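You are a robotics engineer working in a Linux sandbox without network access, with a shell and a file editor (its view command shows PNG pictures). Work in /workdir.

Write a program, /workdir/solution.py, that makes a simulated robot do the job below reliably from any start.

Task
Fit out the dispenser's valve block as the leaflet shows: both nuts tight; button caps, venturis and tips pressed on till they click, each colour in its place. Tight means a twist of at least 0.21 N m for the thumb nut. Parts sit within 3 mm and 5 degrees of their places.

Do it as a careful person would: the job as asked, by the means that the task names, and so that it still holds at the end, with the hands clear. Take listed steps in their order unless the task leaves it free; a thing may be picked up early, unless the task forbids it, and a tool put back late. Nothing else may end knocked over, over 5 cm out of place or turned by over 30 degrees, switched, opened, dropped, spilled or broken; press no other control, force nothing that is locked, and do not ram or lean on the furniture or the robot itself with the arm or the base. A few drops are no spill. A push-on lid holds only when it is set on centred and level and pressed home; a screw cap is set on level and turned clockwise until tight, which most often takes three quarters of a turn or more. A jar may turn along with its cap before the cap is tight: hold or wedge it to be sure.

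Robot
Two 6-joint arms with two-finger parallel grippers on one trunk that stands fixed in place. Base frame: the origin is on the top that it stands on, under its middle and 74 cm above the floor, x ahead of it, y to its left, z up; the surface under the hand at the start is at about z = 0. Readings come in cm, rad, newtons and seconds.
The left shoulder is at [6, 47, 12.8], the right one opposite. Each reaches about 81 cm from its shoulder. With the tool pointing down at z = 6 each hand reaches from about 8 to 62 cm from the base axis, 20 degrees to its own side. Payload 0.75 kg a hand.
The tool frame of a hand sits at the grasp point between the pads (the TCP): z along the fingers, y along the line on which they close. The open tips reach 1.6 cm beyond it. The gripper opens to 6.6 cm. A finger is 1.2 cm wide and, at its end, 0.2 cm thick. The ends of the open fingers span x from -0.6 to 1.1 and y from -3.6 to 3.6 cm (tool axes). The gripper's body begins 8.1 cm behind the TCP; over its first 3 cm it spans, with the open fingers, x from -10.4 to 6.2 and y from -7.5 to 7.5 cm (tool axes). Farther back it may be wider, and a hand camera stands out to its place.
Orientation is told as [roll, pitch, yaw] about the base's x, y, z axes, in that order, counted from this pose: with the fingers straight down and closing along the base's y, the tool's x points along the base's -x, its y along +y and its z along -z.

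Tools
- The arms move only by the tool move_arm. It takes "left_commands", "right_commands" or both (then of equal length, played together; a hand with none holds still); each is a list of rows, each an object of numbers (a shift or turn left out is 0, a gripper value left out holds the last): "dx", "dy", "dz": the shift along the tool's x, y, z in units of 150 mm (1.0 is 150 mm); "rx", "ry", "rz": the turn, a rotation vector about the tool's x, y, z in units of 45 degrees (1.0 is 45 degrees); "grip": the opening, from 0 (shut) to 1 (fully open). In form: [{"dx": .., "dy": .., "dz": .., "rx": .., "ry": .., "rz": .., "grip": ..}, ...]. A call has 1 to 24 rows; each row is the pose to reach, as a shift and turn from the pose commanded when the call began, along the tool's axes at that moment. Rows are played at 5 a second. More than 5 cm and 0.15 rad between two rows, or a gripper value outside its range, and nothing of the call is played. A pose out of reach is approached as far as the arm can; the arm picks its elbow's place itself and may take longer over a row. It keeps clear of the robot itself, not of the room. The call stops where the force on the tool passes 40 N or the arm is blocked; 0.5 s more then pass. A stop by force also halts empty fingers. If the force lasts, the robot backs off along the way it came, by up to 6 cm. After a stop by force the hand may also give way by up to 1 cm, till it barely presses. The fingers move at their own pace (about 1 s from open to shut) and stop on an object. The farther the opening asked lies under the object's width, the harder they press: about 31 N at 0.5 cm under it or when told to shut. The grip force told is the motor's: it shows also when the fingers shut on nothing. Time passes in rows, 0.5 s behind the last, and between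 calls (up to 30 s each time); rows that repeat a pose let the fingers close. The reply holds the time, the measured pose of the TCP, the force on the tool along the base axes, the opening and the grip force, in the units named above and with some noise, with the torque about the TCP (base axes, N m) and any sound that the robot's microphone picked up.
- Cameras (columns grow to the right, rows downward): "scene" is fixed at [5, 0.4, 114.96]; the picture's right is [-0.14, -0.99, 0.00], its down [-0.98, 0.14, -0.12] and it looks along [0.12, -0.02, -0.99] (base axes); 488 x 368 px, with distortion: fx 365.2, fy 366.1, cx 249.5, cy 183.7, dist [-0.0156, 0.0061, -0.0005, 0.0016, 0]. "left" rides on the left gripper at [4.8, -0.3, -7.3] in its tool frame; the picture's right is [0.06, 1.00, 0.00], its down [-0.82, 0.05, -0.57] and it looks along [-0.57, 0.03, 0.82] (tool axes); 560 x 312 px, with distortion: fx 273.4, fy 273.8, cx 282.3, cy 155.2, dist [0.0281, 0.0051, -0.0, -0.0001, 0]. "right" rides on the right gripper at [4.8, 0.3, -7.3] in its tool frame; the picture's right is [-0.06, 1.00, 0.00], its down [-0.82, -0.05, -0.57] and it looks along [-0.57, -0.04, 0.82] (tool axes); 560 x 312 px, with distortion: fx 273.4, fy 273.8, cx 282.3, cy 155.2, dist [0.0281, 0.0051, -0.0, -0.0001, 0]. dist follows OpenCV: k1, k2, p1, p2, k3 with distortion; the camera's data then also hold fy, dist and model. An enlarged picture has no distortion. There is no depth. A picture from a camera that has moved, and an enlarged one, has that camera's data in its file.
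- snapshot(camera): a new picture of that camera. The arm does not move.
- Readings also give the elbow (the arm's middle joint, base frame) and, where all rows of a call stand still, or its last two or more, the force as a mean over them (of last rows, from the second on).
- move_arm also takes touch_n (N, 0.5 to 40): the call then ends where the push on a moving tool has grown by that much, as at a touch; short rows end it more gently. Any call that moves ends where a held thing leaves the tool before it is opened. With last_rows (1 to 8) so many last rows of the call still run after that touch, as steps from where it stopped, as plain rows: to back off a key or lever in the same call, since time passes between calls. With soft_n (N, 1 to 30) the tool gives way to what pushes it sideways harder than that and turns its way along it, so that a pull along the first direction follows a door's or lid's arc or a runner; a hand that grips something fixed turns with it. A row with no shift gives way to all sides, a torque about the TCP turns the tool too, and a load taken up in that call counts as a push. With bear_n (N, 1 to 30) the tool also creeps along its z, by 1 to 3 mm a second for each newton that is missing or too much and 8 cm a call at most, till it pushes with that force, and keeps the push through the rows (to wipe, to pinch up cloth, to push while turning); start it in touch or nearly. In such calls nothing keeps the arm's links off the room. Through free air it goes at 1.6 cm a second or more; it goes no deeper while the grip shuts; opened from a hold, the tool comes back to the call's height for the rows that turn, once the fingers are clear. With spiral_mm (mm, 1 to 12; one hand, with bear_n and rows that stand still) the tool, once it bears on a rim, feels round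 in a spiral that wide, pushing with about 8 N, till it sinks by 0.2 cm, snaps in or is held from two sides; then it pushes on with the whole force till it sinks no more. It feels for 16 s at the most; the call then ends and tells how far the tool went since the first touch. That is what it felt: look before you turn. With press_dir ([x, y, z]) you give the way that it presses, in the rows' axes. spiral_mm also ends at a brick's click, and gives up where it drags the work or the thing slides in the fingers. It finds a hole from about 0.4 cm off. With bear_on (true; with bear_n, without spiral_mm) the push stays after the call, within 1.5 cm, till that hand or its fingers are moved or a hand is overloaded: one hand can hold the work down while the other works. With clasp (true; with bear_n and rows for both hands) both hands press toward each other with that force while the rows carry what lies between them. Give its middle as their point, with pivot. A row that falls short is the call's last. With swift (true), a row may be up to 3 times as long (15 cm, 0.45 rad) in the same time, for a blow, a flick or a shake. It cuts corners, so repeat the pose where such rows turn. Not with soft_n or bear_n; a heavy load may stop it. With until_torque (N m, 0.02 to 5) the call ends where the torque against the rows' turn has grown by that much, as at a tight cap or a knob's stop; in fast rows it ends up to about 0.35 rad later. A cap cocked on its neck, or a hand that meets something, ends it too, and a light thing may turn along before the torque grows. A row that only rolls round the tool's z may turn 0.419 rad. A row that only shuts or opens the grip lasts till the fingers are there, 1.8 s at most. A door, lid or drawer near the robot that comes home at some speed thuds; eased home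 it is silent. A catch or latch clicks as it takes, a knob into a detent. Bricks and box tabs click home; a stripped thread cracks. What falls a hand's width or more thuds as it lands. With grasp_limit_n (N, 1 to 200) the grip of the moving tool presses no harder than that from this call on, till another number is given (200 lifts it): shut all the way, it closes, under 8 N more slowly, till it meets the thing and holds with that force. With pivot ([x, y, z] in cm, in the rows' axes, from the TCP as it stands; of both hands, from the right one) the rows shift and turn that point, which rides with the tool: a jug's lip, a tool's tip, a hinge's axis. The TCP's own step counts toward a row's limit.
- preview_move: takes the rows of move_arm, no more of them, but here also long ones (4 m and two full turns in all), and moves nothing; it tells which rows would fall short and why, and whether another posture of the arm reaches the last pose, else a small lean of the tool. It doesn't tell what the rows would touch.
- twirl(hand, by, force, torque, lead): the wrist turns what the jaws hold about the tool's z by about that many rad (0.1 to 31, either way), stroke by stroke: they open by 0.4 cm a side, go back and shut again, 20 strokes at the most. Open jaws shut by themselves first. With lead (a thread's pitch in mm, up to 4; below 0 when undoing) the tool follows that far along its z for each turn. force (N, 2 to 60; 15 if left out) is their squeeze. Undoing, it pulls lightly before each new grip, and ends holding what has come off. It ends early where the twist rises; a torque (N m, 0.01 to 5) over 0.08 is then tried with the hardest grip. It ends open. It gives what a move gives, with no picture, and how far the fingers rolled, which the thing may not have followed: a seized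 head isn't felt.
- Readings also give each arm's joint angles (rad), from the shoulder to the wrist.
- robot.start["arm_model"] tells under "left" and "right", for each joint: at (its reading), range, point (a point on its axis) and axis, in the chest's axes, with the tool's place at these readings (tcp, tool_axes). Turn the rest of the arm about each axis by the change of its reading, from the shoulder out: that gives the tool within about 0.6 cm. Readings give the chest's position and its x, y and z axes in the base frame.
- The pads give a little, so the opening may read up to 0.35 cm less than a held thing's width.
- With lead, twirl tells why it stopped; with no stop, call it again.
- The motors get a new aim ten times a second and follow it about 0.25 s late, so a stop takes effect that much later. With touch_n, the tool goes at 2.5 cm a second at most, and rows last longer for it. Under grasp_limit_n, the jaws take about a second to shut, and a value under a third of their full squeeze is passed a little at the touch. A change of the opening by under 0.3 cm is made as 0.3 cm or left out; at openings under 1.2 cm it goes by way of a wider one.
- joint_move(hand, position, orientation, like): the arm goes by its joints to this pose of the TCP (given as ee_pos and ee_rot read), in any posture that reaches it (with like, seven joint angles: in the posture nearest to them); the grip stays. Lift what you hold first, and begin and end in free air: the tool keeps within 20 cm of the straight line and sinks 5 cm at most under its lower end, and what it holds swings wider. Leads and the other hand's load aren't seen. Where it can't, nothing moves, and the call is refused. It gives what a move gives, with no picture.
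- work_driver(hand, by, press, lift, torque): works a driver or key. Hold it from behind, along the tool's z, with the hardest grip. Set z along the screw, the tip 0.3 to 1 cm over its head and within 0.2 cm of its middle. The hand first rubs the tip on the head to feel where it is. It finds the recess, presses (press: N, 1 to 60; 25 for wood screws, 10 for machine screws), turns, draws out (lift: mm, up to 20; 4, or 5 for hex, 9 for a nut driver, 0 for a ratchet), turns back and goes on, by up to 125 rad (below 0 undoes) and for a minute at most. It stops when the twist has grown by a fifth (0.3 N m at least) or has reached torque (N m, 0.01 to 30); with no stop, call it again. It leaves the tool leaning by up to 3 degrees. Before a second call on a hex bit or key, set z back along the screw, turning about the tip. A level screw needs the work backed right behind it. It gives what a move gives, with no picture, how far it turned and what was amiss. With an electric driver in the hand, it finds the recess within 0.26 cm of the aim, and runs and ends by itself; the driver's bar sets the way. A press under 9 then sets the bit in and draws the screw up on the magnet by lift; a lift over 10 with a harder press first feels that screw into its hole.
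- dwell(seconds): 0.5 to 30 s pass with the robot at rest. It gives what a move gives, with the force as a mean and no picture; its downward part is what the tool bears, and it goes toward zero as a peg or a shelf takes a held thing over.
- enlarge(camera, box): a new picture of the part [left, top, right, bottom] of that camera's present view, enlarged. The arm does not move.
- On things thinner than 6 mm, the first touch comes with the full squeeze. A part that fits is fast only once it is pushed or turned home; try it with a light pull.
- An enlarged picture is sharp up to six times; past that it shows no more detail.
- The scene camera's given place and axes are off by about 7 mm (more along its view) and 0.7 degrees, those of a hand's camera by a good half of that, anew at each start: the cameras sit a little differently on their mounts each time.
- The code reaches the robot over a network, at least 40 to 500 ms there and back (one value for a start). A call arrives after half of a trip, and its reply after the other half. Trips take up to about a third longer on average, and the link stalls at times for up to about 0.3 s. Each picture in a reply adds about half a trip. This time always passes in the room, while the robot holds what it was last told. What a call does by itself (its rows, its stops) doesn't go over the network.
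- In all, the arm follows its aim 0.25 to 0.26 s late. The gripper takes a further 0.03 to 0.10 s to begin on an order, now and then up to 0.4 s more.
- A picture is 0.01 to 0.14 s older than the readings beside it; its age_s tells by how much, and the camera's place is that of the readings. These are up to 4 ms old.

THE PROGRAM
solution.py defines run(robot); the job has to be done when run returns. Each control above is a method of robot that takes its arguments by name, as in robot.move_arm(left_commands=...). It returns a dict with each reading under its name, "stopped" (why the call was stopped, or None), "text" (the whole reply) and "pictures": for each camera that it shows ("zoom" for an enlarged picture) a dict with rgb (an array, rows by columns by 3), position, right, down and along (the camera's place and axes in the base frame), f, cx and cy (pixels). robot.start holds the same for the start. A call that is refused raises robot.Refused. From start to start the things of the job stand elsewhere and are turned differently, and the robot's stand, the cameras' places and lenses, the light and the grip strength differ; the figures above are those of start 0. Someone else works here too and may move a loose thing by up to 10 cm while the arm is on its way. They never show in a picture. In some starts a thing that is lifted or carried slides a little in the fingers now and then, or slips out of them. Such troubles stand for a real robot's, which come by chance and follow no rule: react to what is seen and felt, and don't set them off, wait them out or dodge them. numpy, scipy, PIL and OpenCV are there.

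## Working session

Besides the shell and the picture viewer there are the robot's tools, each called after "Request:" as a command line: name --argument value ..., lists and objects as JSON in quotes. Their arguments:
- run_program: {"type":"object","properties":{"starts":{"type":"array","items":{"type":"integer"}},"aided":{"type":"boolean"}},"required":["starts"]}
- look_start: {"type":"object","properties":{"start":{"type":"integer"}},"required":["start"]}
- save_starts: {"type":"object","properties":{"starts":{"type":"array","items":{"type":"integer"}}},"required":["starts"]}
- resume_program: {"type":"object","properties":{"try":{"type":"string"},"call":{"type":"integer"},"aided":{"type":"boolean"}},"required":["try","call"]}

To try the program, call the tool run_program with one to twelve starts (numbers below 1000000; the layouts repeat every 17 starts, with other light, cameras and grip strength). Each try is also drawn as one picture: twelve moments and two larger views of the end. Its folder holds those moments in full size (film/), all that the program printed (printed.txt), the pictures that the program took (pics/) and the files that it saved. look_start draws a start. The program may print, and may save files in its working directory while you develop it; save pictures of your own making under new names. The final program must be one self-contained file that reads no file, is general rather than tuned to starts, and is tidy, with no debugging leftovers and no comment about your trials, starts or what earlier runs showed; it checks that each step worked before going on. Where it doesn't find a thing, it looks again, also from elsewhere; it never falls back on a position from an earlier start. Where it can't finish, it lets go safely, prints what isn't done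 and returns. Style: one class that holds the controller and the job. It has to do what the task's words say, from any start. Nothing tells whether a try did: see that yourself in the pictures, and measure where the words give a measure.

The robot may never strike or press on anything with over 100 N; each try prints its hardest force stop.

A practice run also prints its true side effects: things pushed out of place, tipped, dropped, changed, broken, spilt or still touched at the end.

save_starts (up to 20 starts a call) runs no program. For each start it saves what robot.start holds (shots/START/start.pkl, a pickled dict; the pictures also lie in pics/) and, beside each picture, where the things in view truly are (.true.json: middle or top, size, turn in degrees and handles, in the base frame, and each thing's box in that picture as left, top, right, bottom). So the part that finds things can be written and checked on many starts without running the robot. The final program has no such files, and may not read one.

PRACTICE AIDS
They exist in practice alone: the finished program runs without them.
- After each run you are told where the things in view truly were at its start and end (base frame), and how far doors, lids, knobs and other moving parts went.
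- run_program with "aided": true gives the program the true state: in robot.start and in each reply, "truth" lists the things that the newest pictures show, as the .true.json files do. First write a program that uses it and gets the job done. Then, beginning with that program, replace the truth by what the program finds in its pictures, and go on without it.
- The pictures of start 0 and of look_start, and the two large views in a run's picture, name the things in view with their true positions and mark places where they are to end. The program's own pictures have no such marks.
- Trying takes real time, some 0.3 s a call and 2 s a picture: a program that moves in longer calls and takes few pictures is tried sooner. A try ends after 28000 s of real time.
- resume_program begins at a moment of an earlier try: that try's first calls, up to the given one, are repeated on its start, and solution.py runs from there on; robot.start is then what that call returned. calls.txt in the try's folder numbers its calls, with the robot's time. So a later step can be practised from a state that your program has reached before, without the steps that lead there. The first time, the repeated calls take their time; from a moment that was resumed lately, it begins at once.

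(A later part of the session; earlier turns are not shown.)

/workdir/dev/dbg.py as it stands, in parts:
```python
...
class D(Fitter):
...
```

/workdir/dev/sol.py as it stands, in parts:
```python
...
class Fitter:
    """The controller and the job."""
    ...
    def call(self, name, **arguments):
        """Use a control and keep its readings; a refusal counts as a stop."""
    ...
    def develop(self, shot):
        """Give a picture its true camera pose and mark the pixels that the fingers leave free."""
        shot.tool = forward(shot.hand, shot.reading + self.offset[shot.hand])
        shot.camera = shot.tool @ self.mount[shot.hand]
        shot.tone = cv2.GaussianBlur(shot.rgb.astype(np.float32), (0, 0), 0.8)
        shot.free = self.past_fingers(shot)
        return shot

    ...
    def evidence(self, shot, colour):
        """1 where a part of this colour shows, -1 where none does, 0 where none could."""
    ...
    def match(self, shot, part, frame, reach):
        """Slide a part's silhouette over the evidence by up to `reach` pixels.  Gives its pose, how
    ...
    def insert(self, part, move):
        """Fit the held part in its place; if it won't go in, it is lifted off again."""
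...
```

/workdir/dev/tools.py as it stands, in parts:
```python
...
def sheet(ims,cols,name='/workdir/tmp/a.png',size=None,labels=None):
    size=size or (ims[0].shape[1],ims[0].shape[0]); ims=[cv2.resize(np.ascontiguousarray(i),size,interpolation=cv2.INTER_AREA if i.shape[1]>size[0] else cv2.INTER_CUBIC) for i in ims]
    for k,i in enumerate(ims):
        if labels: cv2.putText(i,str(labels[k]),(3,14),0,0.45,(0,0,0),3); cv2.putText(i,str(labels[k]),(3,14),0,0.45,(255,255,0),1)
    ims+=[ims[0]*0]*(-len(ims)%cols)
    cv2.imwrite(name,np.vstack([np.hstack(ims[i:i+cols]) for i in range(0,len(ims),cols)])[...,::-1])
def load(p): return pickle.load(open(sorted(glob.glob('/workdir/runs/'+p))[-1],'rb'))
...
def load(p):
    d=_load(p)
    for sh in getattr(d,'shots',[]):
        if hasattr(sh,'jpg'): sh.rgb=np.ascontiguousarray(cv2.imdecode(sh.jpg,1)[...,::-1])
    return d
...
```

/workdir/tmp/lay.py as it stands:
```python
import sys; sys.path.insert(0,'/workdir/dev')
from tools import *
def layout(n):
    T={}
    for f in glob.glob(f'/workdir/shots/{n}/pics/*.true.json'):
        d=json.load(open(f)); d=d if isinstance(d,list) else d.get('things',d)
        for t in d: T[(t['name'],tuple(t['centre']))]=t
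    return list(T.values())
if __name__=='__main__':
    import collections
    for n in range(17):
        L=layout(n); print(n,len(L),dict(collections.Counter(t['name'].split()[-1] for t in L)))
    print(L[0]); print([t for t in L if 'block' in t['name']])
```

```bash
cd /workdir && python dev/brief.py '033_*' | cut -c1-190
```

```text
== 033_start2
54  SURVEY () {}
60  NOTE route 5
90  NOTE route 5
102  surveyed 2 True 20
123 strainer/pale STIR -0.00-> [-0.08 0.06 -0.4 ] [1.2, -2.5, 0.1]
133 strainer/pale take loose [0.09, 0.12, 0.09] [0. 0. 0.] w 3.58 0.0 [-0.8, 0.3, 0.1]
182 strainer/pale STIR 0.17-> [-0.04 0.09 -0.66] [2.4, -2.5, 0.1]
246 nut/black REFUSED move_arm refused: row 4 steps farther than a row can; nothing moved
246 nut/black NOTE travel failed right [39.16 -1.73 4.57] [39.17 -2.23 13.34]
246 nut/black take loose [] [0. 0. 0.] w 4.0 0.1 [-2.3, -2.1, -1.4]
301 nut/black TEXT move_arm stopped in row 3 (left hand): the torque grew by the amount asked; the commanded pose is now the measured one stopped in row 3 (left hand): the torque grew 
307 nut/black TEXT move_arm stopped in row 6 (left hand): the torque grew by the amount asked; the commanded pose is now the measured one stopped in row 6 (left hand): the torque grew 
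414 nut/black TEXT move_arm stopped in row 3 (right hand): the torque grew by the amount asked; the commanded pose is now the measured one stopped in row 3 (right hand): the torque gre
422 nut/black TEXT move_arm stopped in row 6 (right hand): the torque grew by the amount asked; the commanded pose is now the measured one stopped in row 6 (right hand): the torque gre
594 venturi/black STIR 0.24-> [-0.15 0.12 -0.2 ] [0.5, 0.0, -1.4]
968  END real 928 [ done 19 {'take': 34, 'put': 13, 'exam': 21}
== 033_start3
54  SURVEY () {}
62  NOTE route 5
80  NOTE route 5
91  NOTE route 5
110  NOTE route 5
113  NOTE route 5
120  surveyed 2 True 18
202  revise - ['strainer/pale[45.8 33.2 1.2]L180:0.56'] + ['strainer/pale[45.2 32.9 1.4]^:0.82']
202  SURVEY () {'place': array([46.58, 33.38, 1.15]), 'radius': 13}
275  revise - ['nut/black[ 34.4 -39.7 2.6]v:0.65'] + []
275  SURVEY () {'place': array([ 34.44, -39.68, 2.55]), 'radius': 13}
281  SURVEY (32, 0.1) {}
336 nut/black NOTE route 5
391 nut/black TEXT move_arm stopped in row 4 (right hand): the torque grew by the amount asked; the commanded pose is now the measured one stopped in row 4 (right hand): the torque gre
397 nut/black TEXT move_arm stopped in row 9 (right hand): the torque grew by the amount asked; the commanded pose is now the measured one stopped in row 9 (right hand): the torque gre
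402  SURVEY (24, 0.4) {}
493  SURVEY (19, 0.15) {}
596 nut/black NOTE route 5
606  revise - ['nut/black[ 33.5 -30.1 2.6]v:0.80'] + []
606  SURVEY () {'place': array([ 33.54, -30.15, 2.55]), 'radius': 13}
693 nut/black TEXT move_arm stopped in row 3 (left hand): the torque grew by the amount asked; the commanded pose is now the measured one stopped in row 3 (left hand): the torque grew 
699 nut/black TEXT move_arm stopped in row 7 (left hand): the torque grew by the amount asked; the commanded pose is now the measured one stopped in row 7 (left hand): the torque grew 
710  identify False tip/teal[ 36.8 -52.6 0.7]L15:0.83 [0. 0. 0.] [0.17, 0.1]
917 venturi/black in hand [0.61, 0.61, 0.47, 0.51, 0.61, 0.41, 0.45, 0.39, 0.35, 0.27] [ 0.05 -0. 0.03] [-0.67 0.02 -0.51] w 2.17
1104 tip/purple STIR -0.06-> [ 0.06 0.03 -0.05] [-0.5, -0.5, -1.9]
1105 tip/purple STIR -0.05-> [0.07 0.01 0.14] [-1.2, 2.3, 0.4]
1105 tip/purple enter False 0.84
1117 tip/purple STIR 0.00-> [0.03 0.01 0.02] [2.3, -6.4, 3.3]
1118 tip/purple STIR 0.02-> [0.02 0.03 0.05] [0.0, -1.4, 0.3]
1118 tip/purple enter False 0.75
1140  revise - ['tip/teal[ 36.8 -52.6 0.7]L15:0.83'] + []
1140  SURVEY () {'place': array([ 36.84, -52.58, 0.75]), 'radius': 13}
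1188 tip/orange STIR -0.10-> [-0.04 0.02 -0.18] [2.6, 4.5, 1.5]
1269  END real 1121 done 19 {'take': 32, 'put': 13, 'exam': 24}
== 033_start4
54  SURVEY () {}
60  NOTE route 5
62  NOTE route 5
110  NOTE route 5
114  NOTE route 5
119  surveyed 2 True 20
168 strainer/pale STIR 0.13-> [-0.01 0.08 -0.58] [2.1, -6.6, 1.0]
321 nut/black TEXT move_arm stopped in row 4 (right hand): the torque grew by the amount asked; the commanded pose is now the measured one stopped in row 4 (right hand): the torque gre
326 nut/black TEXT move_arm stopped in row 6 (right hand): the torque grew by the amount asked; the commanded pose is now the measured one stopped in row 6 (right hand): the torque gre
410 nut/black TEXT move_arm stopped in row 3 (left hand): the torque grew by the amount asked; the commanded pose is now the measured one stopped in row 3 (left hand): the torque grew 
418 nut/black TEXT move_arm stopped in row 8 (left hand): the torque grew by the amount asked; the commanded pose is now the measured one stopped in row 8 (left hand): the torque grew 
458 cap/green STIR 0.36-> [-0.05 -0.04 -0.36] [0.9, 0.0, -1.1]
538 cap/yellow STIR 0.25-> [-0.01 -0.04 -0.45] [0.6, 0.6, -0.9]
569 venturi/black STIR 0.30-> [-0.07 0.13 -0.41] [0.7, -2.6, -0.7]
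655 venturi/black STIR 0.36-> [-0.02 0.01 -0.52] [-0.3, -0.7, -0.3]
767 venturi/black STIR 0.13-> [-0.01 0. -0.39] [0.9, 2.2, -0.5]
839 tip/purple STIR -0.08-> [ 0.03 -0.05 -0.05] [-0.3, -0.1, -0.8]
840 tip/purple STIR -0.05-> [ 0.02 -0.06 -0.08] [1.7, -5.0, 3.5]
953 tip/orange STIR -0.08-> [ 0.02 0.02 -0.08] [1.4, -1.1, -0.6]
954 tip/orange STIR -0.08-> [ 0.02 0.03 -0.07] [1.3, -2.8, 0.6]
1007  END real 940 [ done 19 {'take': 31, 'put': 12, 'exam': 22}
== 033_start5
54  SURVEY () {}
61  NOTE route 5
64  NOTE route 5
72  NOTE route 5
89  NOTE route 5
105  NOTE route 5
108  NOTE route 5
111  surveyed 2 True 20
185 strainer/pale STIR 0.19-> [-0.01 0.09 -0.31] [-1.0, -0.7, -2.3]
310 nut/black TEXT move_arm stopped in row 8 (right hand): the torque grew by the amount asked; the commanded pose is now the measured one stopped in row 8 (right hand): the torque gre
315 nut/black TEXT move_arm stopped in row 7 (right hand): the torque grew by the amount asked; the commanded pose is now the measured one stopped in row 7 (right hand): the torque gre
415 nut/black TEXT move_arm stopped in row 4 (left hand): the torque grew by the amount asked; the commanded pose is now the measured one stopped in row 4 (left hand): the torque grew 
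420 nut/black TEXT move_arm stopped in row 8 (left hand): the torque grew by the amount asked; the commanded pose is now the measured one stopped in row 8 (left hand): the torque grew 
456 cap/blue STIR 0.03-> [ 0.02 0.06 -0.5 ] [3.2, 5.4, -0.7]
477 cap/green NOTE travel failed right [30.99 7.1 11.31] [31.01 7.23 12.54]
491 cap/green STIR 0.03-> [ 0.03 0.01 -0.51] [0.1, -0.6, 0.9]
513 cap/yellow in hand [0.73, 0.94] [ 0.22 0.11 -0.43] [ 0.11 -2.24 0.05] w 2.48
520 cap/yellow STIR 0.30-> [-0.03 0.06 0.29] [0.0, -0.4, 3.7]
521 cap/yellow STIR 0.29-> [-0.03 0.06 0.28] [0.5, -0.4, 6.6]
521 cap/yellow enter False 0.83
535 cap/yellow TEXT move_arm None heard: pop
543 cap/yellow STIR 0.33-> [-0.04 0.05 0.33] [-2.4, -2.6, 2.5]
544 cap/yellow STIR 0.33-> [-0.03 0.05 0.32] [0.3, 1.1, 4.0]
544 cap/yellow enter False 0.87
545 cap/yellow TEXT move_arm None heard: pop
575 cap/yellow STIR 0.31-> [0.02 0.1 0.29] [2.9, 6.8, 3.6]
576 cap/yellow STIR 0.29-> [0.02 0.1 0.29] [0.2, 4.6, 3.0]
576 cap/yellow enter False 0.84
587 cap/yellow TEXT move_arm None heard: pop
607 cap/yellow STIR 0.30-> [-0.11 0.05 0.29] [-3.5, 0.6, 3.1]
608 cap/yellow STIR 0.29-> [-0.11 0.05 0.28] [-2.5, 2.3, 3.8]
608 cap/yellow enter False 0.83
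609  PLAN cap/yellow[50.9 -0.9 1.2]^:0.86 NONE 0.1s
609 cap/yellow SET ASIDE
610 cap/yellow TEXT move_arm None heard: pop
629 cap/yellow take loose [0.85] [0.01 0.02 0. ] w 3.86 0.2 [1.3, 0.3, -2.6]
687 cap/red STIR 0.09-> [-0.02 -0.05 -0.48] [0.2, 1.2, 1.0]
741  identify False venturi/black[44. 25.3 1.1]L0:0.56 [0. 0. 0.] [0.6, 0.5, 0.4]
799 venturi/black STIR -0.03-> [ 0.04 0.04 -0.19] [0.9, -0.4, -0.7]
938 tip/purple STIR 0.38-> [0.01 0.02 0.07] [0.3, 0.1, 4.1]
939 tip/purple STIR 0.07-> [0.01 0.01 0.13] [-1.9, -2.7, 1.1]
939 tip/purple enter False 0.83
973  revise - ['tip/teal[ 45.5 -36.1 2.6]L-105:0.48'] + []
986 tip/pink take loose [0.9] [ 0.01 -0.05 0.05] w 2.25 0.0 [0.6, 0.1, -0.7]
1142  END real 1027 done 19 {'take': 34, 'put': 12, 'exam': 24}
== 033_start6
53  SURVEY () {}
58  NOTE route 5
67  NOTE route 5
86  NOTE route 5
88  NOTE route 5
104  surveyed 2 True 18
171 strainer/pale STIR 0.21-> [-0.08 0.07 -0.25] [-1.3, 0.3, -1.2]
196 strainer/pale STIR 0.21-> [ 0.07 0.13 -0.14] [-3.4, 5.4, -0.7]
198 strainer/pale enter False 0.36
291 nut/black TEXT move_arm stopped in row 4 (right hand): the torque grew by the amount asked; the commanded pose is now the measured one stopped in row 4 (right hand): the torque gre
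297 nut/black TEXT move_arm stopped in row 7 (right hand): the torque grew by the amount asked; the commanded pose is now the measured one stopped in row 7 (right hand): the torque gre
386 nut/black TEXT move_arm stopped in row 3 (left hand): the torque grew by the amount asked; the commanded pose is now the measured one stopped in row 3 (left hand): the torque grew 
393 nut/black TEXT move_arm stopped in row 8 (left hand): the torque grew by the amount asked; the commanded pose is now the measured one stopped in row 8 (left hand): the torque grew 
454 cap/blue STIR 0.13-> [ 0.02 -0.01 -0.46] [1.8, 1.8, 2.4]
688 venturi/black STIR 0.27-> [ 0.01 -0.03 -0.19] [0.9, -3.0, 0.7]
819 tip/pink STIR -0.12-> [ 0.03 -0.01 -0.08] [0.9, 2.5, 6.0]
820 tip/pink STIR -0.08-> [ 0.03 -0.02 -0.1 ] [0.6, 3.6, 2.1]
854 tip/teal NOTE route 5
902 tip/purple TEXT move_arm stopped in row 14 (left hand): the held thing left the tool; the commanded pose is now the measured one heard: thud / stopped in row 14 (left hand): the hel
902 tip/purple NOTE travel failed left [38.72 14.72 3.71] [35.19 10.58 13.23]
902 tip/purple put held False [0.96] [-5.45 -6.56 -0.72]
902  SURVEY () {'place': array([35.19, 10.58, 13.23]), 'radius': 15}
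918  identify False venturi/black[31.1 9.8 1.1]L75:0.48 [0. 0. 0.] [0.44, 0.3]
962 tip/purple STIR -0.11-> [ 0.03 -0.02 -0.07] [-0.3, -0.1, -2.2]
963 tip/purple STIR -0.07-> [ 0.02 -0.02 -0.07] [-0.2, -1.1, -1.2]
1046  END real 955 [ done 19 {'take': 37, 'put': 18, 'exam': 25}
```

```bash
cd /workdir && awk -F'[][ ]' '$2>=500 && $2<=665' runs/033_start5/log.txt | cut -c1-200 | sed 's/  */ /g'
```

```text
[501 886] revise - [] + []
[501 886] identify True cap/yellow[50.9 -0.9 0.8]^:0.86 [ 0.04 0.13 -0.02] [0.87, 0.7, 0.6]
[501 886] PLAN cap/yellow[50.9 -0.9 0.8]^:0.86 right 0.6 23 open 3.9 way 0 turn 0 put 23 [31.1 -6.16 7.79] [0. 0. 1.] 3 0.1s
[507 899] nudge 0.15->0.05 in 1
[509 901] take held [0.46, 0.65, 0.38] [-0.06 -0.04 0.36] w 2.48 33.0 [2.3, 1.7, 1.1]
[513 910] in hand [0.73, 0.94] [ 0.22 0.11 -0.43] [ 0.11 -2.24 0.05] w 2.48
[513 910] block 0.81 173 [ 0.02 0.03 -0.02] [ 0.02 -0. -0.04]
[516 915] nudge 0.07->0.01 in 2
[518 915] in hand [0.95] [0. 0. 0.] [-0.01 -0.01 -0.01] w 2.48
[518 915] block 0.76 168 [0.02 0.02 0. ] [ 0.02 -0.03 0.02]
[519 917] TEXT move_arm None heard: snap
[520 922] STIR 0.30-> [-0.03 0.06 0.29] [0.0, -0.4, 3.7]
[521 928] STIR 0.29-> [-0.03 0.06 0.28] [0.5, -0.4, 6.6]
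[521 928] enter False 0.83
[522 929] PLAN cap/yellow[50.9 -0.9 1.2]^:0.86 right 0.3 put 25 [31.1 -6.16 7.79] [0. 0. 1.] 3 0.0s
[525 931] in hand [0.95] [0.01 0. 0.01] [-0.01 -0.06 -0. ] w 2.48
[525 931] block 0.79 157 [0.04 0.04 0.02] [ 0.03 -0.02 0.02]
[532 942] nudge 0.10->0.10 in 6
[534 942] in hand [0.95] [ 0.01 -0. 0. ] [-0.02 -0.05 -0.01] w 2.48
[534 942] block 0.78 161 [0.03 0.04 0.01] [ 0.01 -0.03 0.07]
[535 944] TEXT move_arm None heard: pop
[539 949] nudge 0.08->0.07 in 4
[541 949] in hand [0.95] [-0. -0. -0.] [-0.01 -0.03 -0. ] w 2.48
[541 949] block 0.81 175 [0.02 0.03 0. ] [-0.01 -0.03 0.04]
[542 951] TEXT move_arm None heard: snap
[543 957] STIR 0.33-> [-0.04 0.05 0.33] [-2.4, -2.6, 2.5]
[544 962] STIR 0.33-> [-0.03 0.05 0.32] [0.3, 1.1, 4.0]
[544 962] enter False 0.87
[545 964] TEXT move_arm None heard: pop
[545 964] PLAN cap/yellow[50.9 -0.9 1.2]^:0.86 right 0.3 put 25 [31.1 -6.16 7.79] [0. 0. 1.] 3 0.0s
[548 965] in hand [0.97] [ 0.01 -0. 0. ] [-0. -0.05 -0. ] w 2.48
[548 965] block 0.83 186 [0.02 0.03 0.02] [ 0.06 -0.03 -0.05]
[555 976] nudge 0.09->0.10 in 6
[557 976] in hand [0.95] [-0. 0. -0.] [-0.01 -0.04 -0. ] w 2.48
[557 976] block 0.81 171 [0.04 0.04 0.01] [ 0.03 -0.03 0.03]
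[564 986] nudge 0.12->0.10 in 6
[566 986] in hand [0.95] [-0. 0. -0.] [-0.01 -0.03 -0. ] w 2.48
[566 986] block 0.79 172 [0.01 0.04 0.01] [ 0.03 -0.03 0.03]
[573 997] nudge 0.11->0.09 in 6
[574 999] TEXT move_arm None heard: snap
[575 1004] STIR 0.31-> [0.02 0.1 0.29] [2.9, 6.8, 3.6]
[576 1010] STIR 0.29-> [0.02 0.1 0.29] [0.2, 4.6, 3.0]
[576 1010] enter False 0.84
[577 1011] PLAN cap/yellow[50.9 -0.9 1.2]^:0.86 right 0.3 put 25 [31.1 -6.16 7.79] [0. 0. 1.] 3 0.0s
[580 1013] in hand [0.95] [-0.01 0. -0. ] [-0.01 -0.03 -0. ] w 2.48
[580 1013] block 0.77 162 [0.03 0.02 0.01] [ 0.04 -0.03 0.04]
[587 1023] TEXT move_arm None heard: pop
[587 1023] nudge 0.17->0.15 in 6
[589 1023] in hand [0.98] [ 0. -0. 0.] [-0.01 -0.04 -0.01] w 2.46
[589 1023] block 0.81 172 [0.03 0.02 0.09] [0.04 0.02 0.02]
[596 1034] nudge 0.16->0.15 in 6
[598 1034] in hand [0.97] [-0. -0. -0.] [-0.01 -0.04 -0. ] w 2.46
[598 1034] block 0.79 176 [0.01 0.05 0.01] [ 0.01 -0.03 -0.01]
[605 1044] nudge 0.09->0.10 in 6
[606 1046] TEXT move_arm None heard: snap
[607 1051] STIR 0.30-> [-0.11 0.05 0.29] [-3.5, 0.6, 3.1]
[608 1057] STIR 0.29-> [-0.11 0.05 0.28] [-2.5, 2.3, 3.8]
[608 1057] enter False 0.83
[609 1058] PLAN cap/yellow[50.9 -0.9 1.2]^:0.86 NONE 0.1s
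[609 1058] SET ASIDE
[610 1061] TEXT move_arm None heard: pop
[614 1068] let go [-2.5, -5.5, 14.8] [ 22.08 -20.82 0.78] [-0.55 -0.04 57. ]
[614 1068] EXAMINE cap/yellow[ 22.1 -20.8 1.7]^:0.86
[617 1070] revise - [] + []
[617 1070] identify True cap/yellow[ 22.2 -20.9 0.8]^:0.86 [ 0.42 0.32 -0.81] [0.87, 0.8, 0.7]
[617 1070] PLAN cap/yellow[ 22.2 -20.9 0.8]^:0.86 right 0.1 0 open 3.9 way 0 turn 0 put 0 [31.1 -6.16 7.79] [0. 0. 1.] 3 0.1s
[627 1085] nudge 0.48->0.34 in 6
[629 1087] take loose [0.85] [0.01 0.02 0. ] w 3.86 0.2 [1.3, 0.3, -2.6]
[629 1087] EXAMINE cap/yellow[ 22.2 -20.9 0.8]^:0.86
[632 1090] revise - [] + []
[632 1090] identify True cap/yellow[ 22.2 -21. 0.8]^:0.86 [-0. -0.04 -0.03] [0.89, 0.7, 0.5]
[632 1090] PLAN cap/yellow[ 22.2 -21. 0.8]^:0.86 right 0.1 1 open 3.9 way 0 turn 0 put 0 [31.1 -6.16 7.79] [0. 0. 1.] 3 0.1s
[642 1105] nudge 0.27->0.14 in 6
[644 1108] take held [0.91] [ 0.02 -0. 0.03] w 2.48 33.2 [-0.4, -1.3, -2.0]
[647 1111] in hand [0.94] [-0.02 0.16 -0.01] [-0.04 0.19 -0.01] w 2.48
[647 1111] block 0.83 121 [ 0.03 -0.02 -0.02] [-0.01 -0.08 0.03]
[654 1121] nudge 0.42->0.04 in 6
[656 1121] in hand [0.94] [-0. 0. -0.] [-0.02 0.08 0. ] w 2.48
[656 1121] block 0.8 121 [ 0. -0.02 -0.01] [ 0. -0.06 -0.01]
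[658 1125] push 6 [0.1 0.01 0.16] [-0.8, -1.1, 4.2] 2.48
[659 1126] push 10 [ 0.11 -0.01 0.03] [0.1, 1.7, 8.8] 2.48
[660 1127] push 14 [ 0.11 -0.02 0.01] [0.0, 0.2, 13.9] 2.48
[661 1128] TEXT move_arm None heard: snap
[661 1128] push 18 [ 0.11 -0.06 -0.08] [2.3, 1.1, 18.5] 2.48
[661 1128] enter True -0.08
[664 1132] let go [2.3, 1.1, 18.5] [31.14 -6.15 7.69] [-0.04 -0.15 57. ]
```

```bash
cd /workdir && sed -n 1,60p dev/tools.py | cut -c1-220; python dev/tools.py 033_start5 499 519
```

```text
import sys,pickle,glob,time,json
sys.path.insert(0,'/workdir/dev')
from sol import *
np.set_printoptions(linewidth=200,suppress=True,precision=3)
def sheet(ims,cols,name='/workdir/tmp/a.png',size=None,labels=None):
    size=size or (ims[0].shape[1],ims[0].shape[0]); ims=[cv2.resize(np.ascontiguousarray(i),size,interpolation=cv2.INTER_AREA if i.shape[1]>size[0] else cv2.INTER_CUBIC) for i in ims]
    for k,i in enumerate(ims):
        if labels: cv2.putText(i,str(labels[k]),(3,14),0,0.45,(0,0,0),3); cv2.putText(i,str(labels[k]),(3,14),0,0.45,(255,255,0),1)
    ims+=[ims[0]*0]*(-len(ims)%cols)
    cv2.imwrite(name,np.vstack([np.hstack(ims[i:i+cols]) for i in range(0,len(ims),cols)])[...,::-1])
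def load(p): return pickle.load(open(sorted(glob.glob('/workdir/runs/'+p))[-1],'rb'))
def bare(offset=None,mount=None):
    s=Fitter.__new__(Fitter); s.offset=offset or {h:np.zeros(6) for h in SIDE}; s.mount=mount; s.sightings=[]; s.parts=[]; s.fixtures=[]; return s
def overlay(shot,items,z=1,mask=True):
    im=cv2.resize(shot.rgb,None,fx=z,fy=z,interpolation=cv2.INTER_CUBIC).copy()
    if mask: cv2.drawContours(im,[((c+.5)*z).astype(int) for c in cv2.findContours(shot.free.astype(np.uint8),cv2.RETR_LIST,cv2.CHAIN_APPROX_NONE)[0]],-1,(255,0,255),1)
    for form,T in items:
        for u in Fitter.edges(shot,form,T)[1]:
            u=((u+.5)*z-.5).round().astype(int); im[u[1]:u[1]+1+(z>1),u[0]:u[0]+1+(z>1)]=(0,255,0)
    return im
def revive(p):
    d=load(p); s=Fitter.__new__(Fitter); s.__dict__.update(vars(d)); return s
def mosaic(s,shots,level=0,corner=(-10,-75),size=(475,750),cell=0.2):
    best=np.zeros(size[::-1]); out=np.zeros(size[::-1]+(3,),np.uint8); X,Y=np.meshgrid(np.arange(size[0])*cell+corner[0],np.arange(size[1])*cell+corner[1])
    for sh in shots:
        s.develop(sh); e=sh.camera[:3,3]; w=(s.from_above(sh,sh.free,corner,size,cell,level)>0.99)*e[2]/np.sqrt((X-e[0])**2+(Y-e[1])**2+e[2]**2)
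        m=w>best; best[m]=w[m]; out[m]=s.from_above(sh,sh.rgb,corner,size,cell,level)[m]
    return np.ascontiguousarray(out.transpose(1,0,2)[::-1,::-1])
def crop(sh,u,r): return cv2.getRectSubPix(sh.rgb,(2*r,2*r),tuple(map(float,u)))
def closeups(sts=(0,2,3,6,7,11,15)):
    C={}
    for st in sts:
        s=revive(f'014_start{st}/D.pkl')
        for sh in s.shots:
            if isinstance(sh.tag,tuple) and sh.f>400:
                s.develop(sh); C.setdefault(sh.tag[0],[]).append((st,sh,project(sh,sh.tag[1][None])[0]))
    return C
def parfit(s,make,par,items,free,scales=(4,3,2,1.5,1,1),spread=(1,1,.5,.05,.05,.05),verbose=True):
    """items: list of [shots, frame, others]; joint GN over shared params and per-item poses."""
    par=dict(par)
    for sc in scales:
        form=make(par); H=np.eye(len(free))*4; g=np.zeros(len(free)); scs=[]
        for it in items:
            f=s.fit(it[0],form,it[1],spread,scales=(sc,sc),others=it[2]); it[1]=f.frame; scs.append(f.score); rows=[]
            for sh in it[0]:
                P,U,N=s.edges(sh,form,f.frame,it[2])
                if not len(P): continue
                eye=apply(inverse(f.frame),[sh.camera[:3,3]])[0]; step=5*norm(eye)/sh.f
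                L=apply(f.frame,outline(form,eye,step)[0]); idx=np.argmin(norm(P[:,None]-L[None]),1)
                cols=[]
                for k in free:
                    L2=outline(make({**par,k:par[k]+1e-6}),eye,step)[0]
                    if len(L2)!=len(L): cols.append(0*idx); continue
                    cols.append(((project(sh,apply(f.frame,L2)[idx])-U)*N).sum(1)/1e-6)
                for j in range(6):
                    d=np.zeros(6); d[j]=1e-6; A=pose(f.frame[:3,3]); cols.append(((project(sh,apply(A@pose(d[:3],d[3:])@inverse(A),P))-U)*N).sum(1)/1e-6)
                o,w=s.nearest_edge(sh,U,N,sc); rows.append(np.c_[np.transpose(cols),o,w/(1+(o/sc)**2)**2])
            if not rows: continue
            R=np.vstack(rows); J,o,w=R[:,:-2],R[:,-2],R[:,-1]; A=J.T@(J*w[:,None]); b=J.T@(w*o); n=len(free)
            K=A[:n,n:]@np.linalg.inv(A[n:,n:]+np.diag(1/np.square(spread))); H+=A[:n,:n]-K@A[n:,:n]; g+=b[:n]-K@b[n:]
```

View /workdir/tmp/a.png

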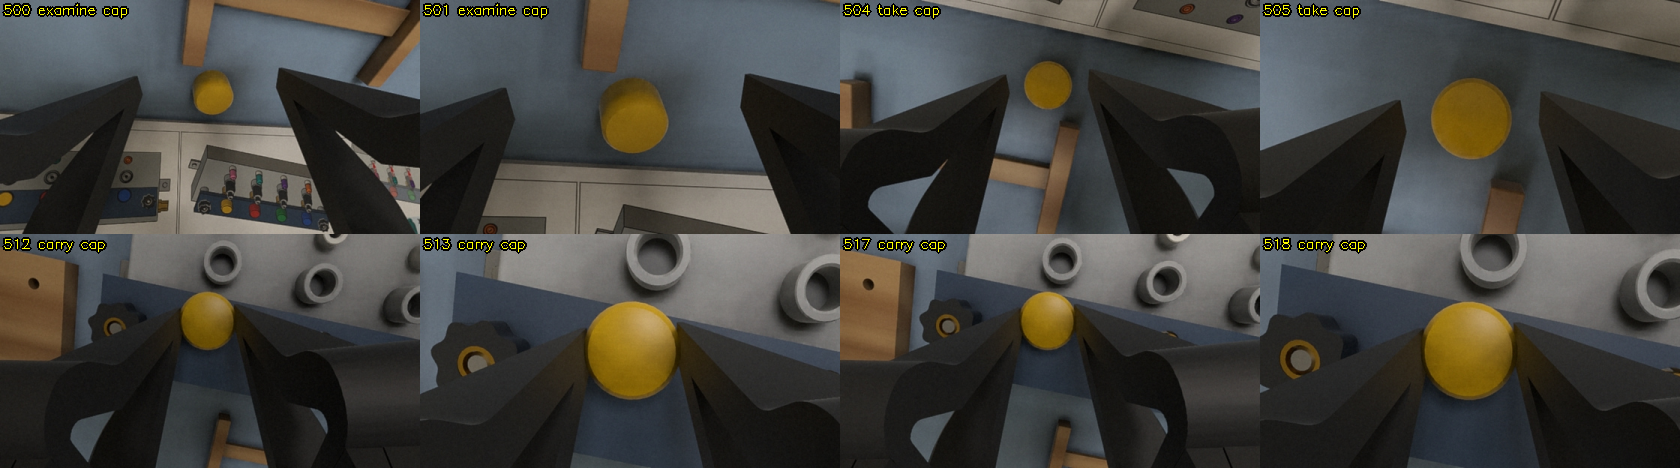

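```bash
cd /workdir && cat tmp/v2.py; python - <<'E'
import re,glob
for d in sorted(glob.glob('/workdir/runs/033*')):
    L=open(d+'/log.txt').read().split('STEP tip')[1].splitlines(); cur=[]
    for l in L:
        m=re.match(r'\[(\d+) (\d+)\] +(.*)',l)
        if not m: continue
        t=m[3]
        if t.startswith('PLAN'): cur=[m[1],t.split()[1].split('[')[0]]+re.findall(r'(left|right)',t)+re.findall(r'put \d+',t)
        if t.startswith('push'): v=re.findall(r'\[([^\]]*)\]',t); cur.append(f"{t.split()[1]}:{v[0].split()[2]}/{v[1].split(',')[2].strip()}")
        if t.startswith('STIR'): cur.append('S'+t.split()[1][:-2])
        if 'snap' in t: cur.append('SNAP')
        if t.startswith('enter'): print(d[-6:],*cur,t)
E
```

```text
import sys; sys.path.insert(0,'dev')
from tools import *
s=revive(sys.argv[1]+'/D.pkl'); lo,hi=map(int,sys.argv[2:4])
for e in s.log:
    if lo<=e['call']<=hi and 'hand' in e and 'q' in e:
        h=e['hand']; T=forward(h,e['q']+s.offset[h]); A=forward(h,e['commands'][-1]+s.offset[h]+SAG*weight(h,e['q']))
        print(e['call'],len(e['commands']),'tool',T[:3,3],'aim',A[:3,3],'F',e['reply'][h+'_contact_force'],'M',e['reply'][h+'_moment'],'q',e['q'].round(2))
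start2 812 tip/purple right put 8 6:0.4/11.0 10:0.39/12.0 SNAP 14:0./11.7 enter True 0.0
start2 857 tip/pink right put 8 6:0.29/7.7 SNAP 10:0.12/9.2 enter True 0.12
start2 900 tip/orange left put 15 6:0.43/11.9 SNAP 10:0.06/9.3 enter True 0.06
start2 947 tip/teal right put 8 6:0.37/6.7 SNAP 10:0.1/10.7 enter True 0.1
start3 1026 tip/pink right put 37 6:0.47/12.3 SNAP 10:0.17/5.7 enter True 0.17
start3 1087 tip/purple left put 7 S-0.06 S-0.05 enter False 0.84
start3 1106 tip/purple left put 7 S0.00 S0.02 enter False 0.75
start3 1119 tip/purple left put 7 6:0.43/8.8 10:0.41/12.0 SNAP 14:-0.01/14.6 enter True -0.01
start3 1165 tip/orange right put 15 S-0.10 6:0.42/11.6 SNAP 10:0.02/13.7 enter True 0.02
start3 1247 tip/teal right put 7 6:0.42/10.4 SNAP 10:-0.02/10.4 enter True -0.02
start4 821 tip/purple left put 7 S-0.08 S-0.05 6:0.46/7.5 10:0.45/12.9 SNAP 14:0.03/15.9 enter True 0.03
start4 869 tip/teal right put 7 6:0.39/12.8 SNAP 10:0.02/9.3 enter True 0.02
start4 934 tip/orange left put 7 S-0.08 S-0.08 6:0.44/8.2 SNAP 10:0.06/7.5 enter True 0.06
start4 981 tip/pink right put 7 6:0.21/8.3 SNAP 10:0.05/11.5 enter True 0.05
start5 919 tip/purple right put 8 S0.38 S0.07 enter False 0.83
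start5 940 tip/purple right put 7 6:0.46/10.0 10:0.42/11.1 SNAP 14:-0./13.3 enter True -0.0
start5 1011 tip/pink right put 8 6:0.46/11.6 SNAP 10:0.07/13.2 enter True 0.07
start5 1069 tip/teal right put 8 6:0.4/11.2 SNAP 10:-0./9.1 enter True -0.0
start5 1115 tip/orange left put 15 6:0.3/11.3 10:0.27/11.2 SNAP 14:-0.14/13.2 enter True -0.14
start6 803 tip/pink right put 7 S-0.12 S-0.08 6:0.33/6.9 SNAP 10:0.12/10.8 enter True 0.12
start6 864 tip/teal right put 15 6:0.34/12.1 10:0.15/6.9 SNAP 14:-0.01/14.1 enter True -0.01
start6 951 tip/purple left put 15 S-0.11 S-0.07 6:0.48/10.9 SNAP 10:0.15/7.0 enter True 0.15
start6 1022 tip/orange left put 7 6:0.53/11.0 SNAP 10:0.15/12.4 enter True 0.15
```

```bash
cd /workdir && awk -F'[][ ]' '$2>=120 && $2<=640' runs/033_start3/log.txt | grep -E 'revise|SURVEY|EXAMINE|identify|STEP' | sed 's/  */ /g' | cut -c1-900 | awk 'NR==1 || /nut|SURVEY|strainer.*L/' | cut -c1-330; awk -F'[][ ]' '$2==120' runs/033_start3/log.txt | sed 's/  */ /g' | cut -c1-1200; python - <<'E'
import sys; sys.path.insert(0,'/workdir/tmp'); sys.path.insert(0,'/workdir/dev')
from lay import layout
print([t for t in layout(3) if 'nut' in str(t)])
E
```

```text
[120 236] revise - [] + ['cap/green[ 41.8 -54.2 0.9]^:0.91', 'strainer/pale[28.2 46.4 1.4]^:0.90', 'venturi/black[55.1 23. 1.1]L-60:0.89', 'tip/pink[ 25.1 -27.7 0.8]L-165:0.89', 'tip/purple[38.1 -7. 0.8]L135:0.86', 'cap/blue[ 27.2 -43.9 0.9]^:0.86', 'cap/yellow[ 49.1 -48.5 0.9]^:0.85', 'cap/red[ 30.4 -53.5 0.9]^:0.83', 'venturi/
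[199 352] EXAMINE strainer/pale[46.6 33.4 1.2]L180:0.56
[202 357] revise - ['strainer/pale[45.8 33.2 1.2]L180:0.56'] + ['strainer/pale[45.2 32.9 1.4]^:0.82']
[202 357] SURVEY () {'place': array([46.58, 33.38, 1.15]), 'radius': 13}
[272 468] STEP nut
[272 468] EXAMINE nut/black[ 34.4 -39.7 2.6]v:0.65
[275 473] revise - ['nut/black[ 34.4 -39.7 2.6]v:0.65'] + []
[275 473] SURVEY () {'place': array([ 34.44, -39.68, 2.55]), 'radius': 13}
[281 481] SURVEY (32, 0.1) {}
[339 582] revise - [] + ['nut/black[ 34.3 -39.6 2.6]^:0.55']
[339 582] EXAMINE nut/black[ 34.3 -39.6 2.6]^:0.55
[343 598] identify True nut/black[ 34.5 -39.8 2.4]^:0.55 [ 0.19 -0.11 -0.12] [0.97, 0.7, 0.6]
[402 730] SURVEY (24, 0.4) {}
[493 857] SURVEY (19, 0.15) {}
[603 1033] revise - [] + ['nut/black[ 33.5 -30.1 2.6]v:0.80', 'venturi/black[ 71.2 -26.6 1.1]L-30:0.51']
[603 1033] EXAMINE nut/black[ 33.5 -30.1 2.6]v:0.80
[606 1049] revise - ['nut/black[ 33.5 -30.1 2.6]v:0.80'] + []
[606 1049] SURVEY () {'place': array([ 33.54, -30.15, 2.55]), 'radius': 13}
[614 1060] revise - [] + ['nut/black[ 33.3 -30.1 2.6]^:0.54']
[614 1060] EXAMINE nut/black[ 33.3 -30.1 2.6]^:0.54
[617 1064] identify True nut/black[ 33.6 -30.1 2.4]^:0.54 [-0.09 -0.05 -0.13] [0.91, 0.7, 0.6]
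[120 236] revise - [] + ['cap/green[ 41.8 -54.2 0.9]^:0.91', 'strainer/pale[28.2 46.4 1.4]^:0.90', 'venturi/black[55.1 23. 1.1]L-60:0.89', 'tip/pink[ 25.1 -27.7 0.8]L-165:0.89', 'tip/purple[38.1 -7. 0.8]L135:0.86', 'cap/blue[ 27.2 -43.9 0.9]^:0.86', 'cap/yellow[ 49.1 -48.5 0.9]^:0.85', 'cap/red[ 30.4 -53.5 0.9]^:0.83', 'venturi/black[15.2 36.5 1.1]L30:0.83', 'venturi/black[45.3 45.8 1.1]L75:0.83', 'tip/teal[ 36.8 -52.6 0.7]L15:0.83', 'tip/orange[ 48.8 -40.5 0.7]L-45:0.82', 'venturi/black[16.2 28.5 1.1]L-60:0.80', 'strainer/pale[23.4 18. 1.4]^:0.69', 'nut/black[ 34.4 -39.7 2.6]v:0.65', 'strainer/pale[33.7 13.8 1.4]^:0.60', 'strainer/pale[46.6 33.4 1.2]L180:0.56']
[120 236] surveyed 2 True 18
[120 236] STEP strainer
[120 236] checkpoint strainer real 137
[120 236] EXAMINE strainer/pale[28.2 46.4 1.4]^:0.90
[]
```

```bash
cd /workdir && cat tmp/n3.py; python tmp/n3.py 033_start3 274 605 616
```

```text
import sys; sys.path.insert(0,'/workdir/dev'); sys.path.insert(0,'/workdir/tmp')
from id import *
ims=[]
for call,s,p,shots in cases(sys.argv[1]):
    if call in map(int,sys.argv[2:]):
        sh=shots[0]; e=s.evidence(sh,p.colour); im=sh.rgb.copy()
        ims+=[sh.rgb, np.dstack([np.uint8((e+1)*127)]*3)]
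sheet(ims,2)Traceback (most recent call last):
  File "/workdir/tmp/n3.py", line 8, in <module>
    sheet(ims,2)
    ~~~~~^^^^^^^
  File "/workdir/dev/tools.py", line 6, in sheet
    size=size or (ims[0].shape[1],ims[0].shape[0]); ims=[cv2.resize(np.ascontiguousarray(i),size,interpolation=cv2.INTER_AREA if i.shape[1]>size[0] else cv2.INTER_CUBIC) for i in ims]
                  ~~~^^^
IndexError: list index out of range
```

View /workdir/tmp/a.png

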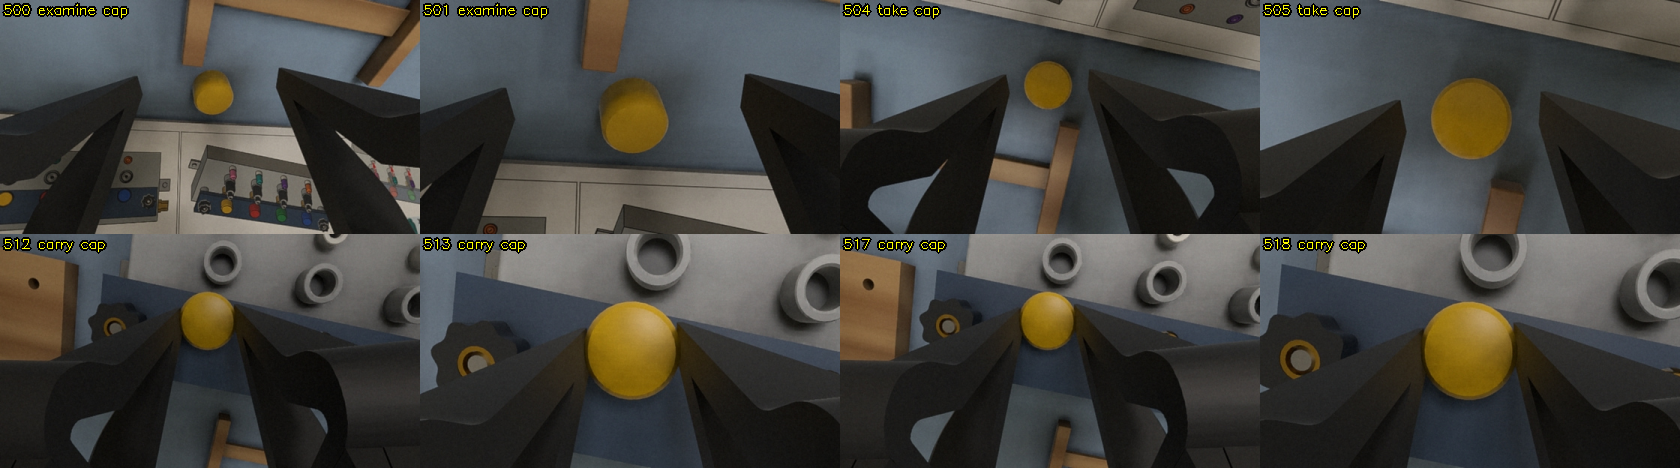

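```bash
cd /workdir && sed -n 60,100p dev/tools.py | cut -c1-250; cat tmp/id.py | cut -c1-250
cat > tmp/ev.py <<'E'
"""python tmp/ev.py RUN colour call... : shot and evidence with the state of the last checkpoint before"""
import sys,re,glob; sys.path.insert(0,'/workdir/dev')
from tools import *
def at(run,call,after=False):
    cps=sorted(int(re.findall(r'cp(\d+)',f)[0]) for f in glob.glob(f'/workdir/runs/{run}/cp*.pkl'))
    c=max([c for c in cps if c<=call],default=cps[0])
    s=Fitter.__new__(Fitter); s.__dict__.update(pickle.load(open(f'/workdir/runs/{run}/cp{c}.pkl','rb'))); return s
def shot_of(D,s,call):
    sh=min(D.shots,key=lambda sh:abs(sh.call-call)); sh=SimpleNamespace(**vars(sh)); sh.rgb=np.ascontiguousarray(cv2.imdecode(sh.jpg,1)[...,::-1]); return s.develop(sh)
if __name__=='__main__':
    run,col=sys.argv[1:3]; D=load(run+'/D.pkl'); ims=[]
    for c in map(int,sys.argv[3:]):
        s=at(run,c); sh=shot_of(D,s,c); e=s.evidence(sh,col); ims+=[sh.rgb,np.dstack([np.uint8((e+1)*127)]*3)]
    sheet(ims,2)
E
python tmp/ev.py 033_start3 black 274 605
```

```text
            K=A[:n,n:]@np.linalg.inv(A[n:,n:]+np.diag(1/np.square(spread))); H+=A[:n,:n]-K@A[n:,:n]; g+=b[:n]-K@b[n:]
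        for k,d in zip(free,np.linalg.solve(H,g)): par[k]+=float(d)
    if verbose: print({k:round(v,3) for k,v in par.items()},'score',np.round(np.percentile(scs,[0,50,100]),2))
    return par
def recal(s):
    s.sightings=[]
    for sh in s.shots:
        if sh.tag=='cal':
            s.develop(sh); f=s.fit([sh],BLOCK,s.block,(3,3,3,.1,.1,.1),scales=(3,2,1.5,1,1))
            if f.score>.65: s.note(sh,f)
    s.calibrate()
    for sh in s.shots: s.develop(sh)
    return s
_load=load
def load(p):
    d=_load(p)
    for sh in getattr(d,'shots',[]):
        if hasattr(sh,'jpg'): sh.rgb=np.ascontiguousarray(cv2.imdecode(sh.jpg,1)[...,::-1])
    return d
def show(p,lo,hi,cols=4,size=(420,234),every=1):
    s=revive(p+'/D.pkl') if isinstance(p,str) else p
    S=[sh for sh in s.shots if lo<=sh.call<=hi][::every]; sheet([sh.rgb for sh in S],cols,size=size,labels=[f'{sh.call} {sh.tag}' for sh in S])
if __name__=='__main__': show(sys.argv[1],*map(int,sys.argv[2:4]),every=int(sys.argv[4]) if sys.argv[4:] else 1)
import sys,re,os; sys.path.insert(0,'/workdir/dev')
from tools import *
import dbg
def cases(run):
    d=revive(run+'/D.pkl'); by={sh.call:sh for sh in d.shots}; L=open(f'/workdir/runs/{run}/log.txt').read().splitlines()
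    for i,l in enumerate(L):
        m=re.match(r'\[(\d+) \d+\] EXAMINE (\w+)/(\w+)\[([^\]]*)\]',l)
        if m and os.path.exists(f'/workdir/runs/{run}/cp{m[1]}.pkl'):
            s=Fitter.__new__(Fitter); s.__dict__.update(pickle.load(open(f'/workdir/runs/{run}/cp{m[1]}.pkl','rb')))
            c=np.array(m[4].split(),float); p=min(s.those('loose',m[2]),key=lambda p:norm(centre_of(p)-c))
            k=min((k for k in by if k>int(m[1])),default=None)
            if k and by[k].tag.startswith('examine'): yield int(m[1]),s,p,[s.develop(by[j]) for j in ((k,) if m[2]=='plate' else (k,k+1))]
if __name__=='__main__':
  for run in sys.argv[2:]:
    for call,s,p,shots in cases(run):
        if p.kind not in sys.argv[1] and sys.argv[1]!='all': continue
        t=time.time(); R={}; old=dbg.tell(p)
        for g in s.guesses(shots[0],p):
            f=s.settle(shots,p,g); q=new_part(p.kind,p.colour,f.frame); key=dbg.tell(q).split(']')[1].split(':')[0]; key=(key if key[0]!='L' else 'L%d'%(round(int(key[1:])/30)*30))+'@%.0f'%centre_of(q)[2]
            R[key]=max(R.get(key,0),round(float(f.score*s.marked(shots[0],p.kind,f.frame)),2))
        t=time.time()-t; ok=s.identify(shots,p)
        print(run[4:],call,old,'->',ok and dbg.tell(p).split(']')[1].split(':')[0],'slant %.2f'%np.arccos((shots[0].camera[:3,3]-centre_of(p))[2]/norm(shots[0].camera[:3,3]-centre_of(p))),*[f'{k}:{v}' for k,v in sorted(R.items(),key=lambda kv:-kv[1])
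```

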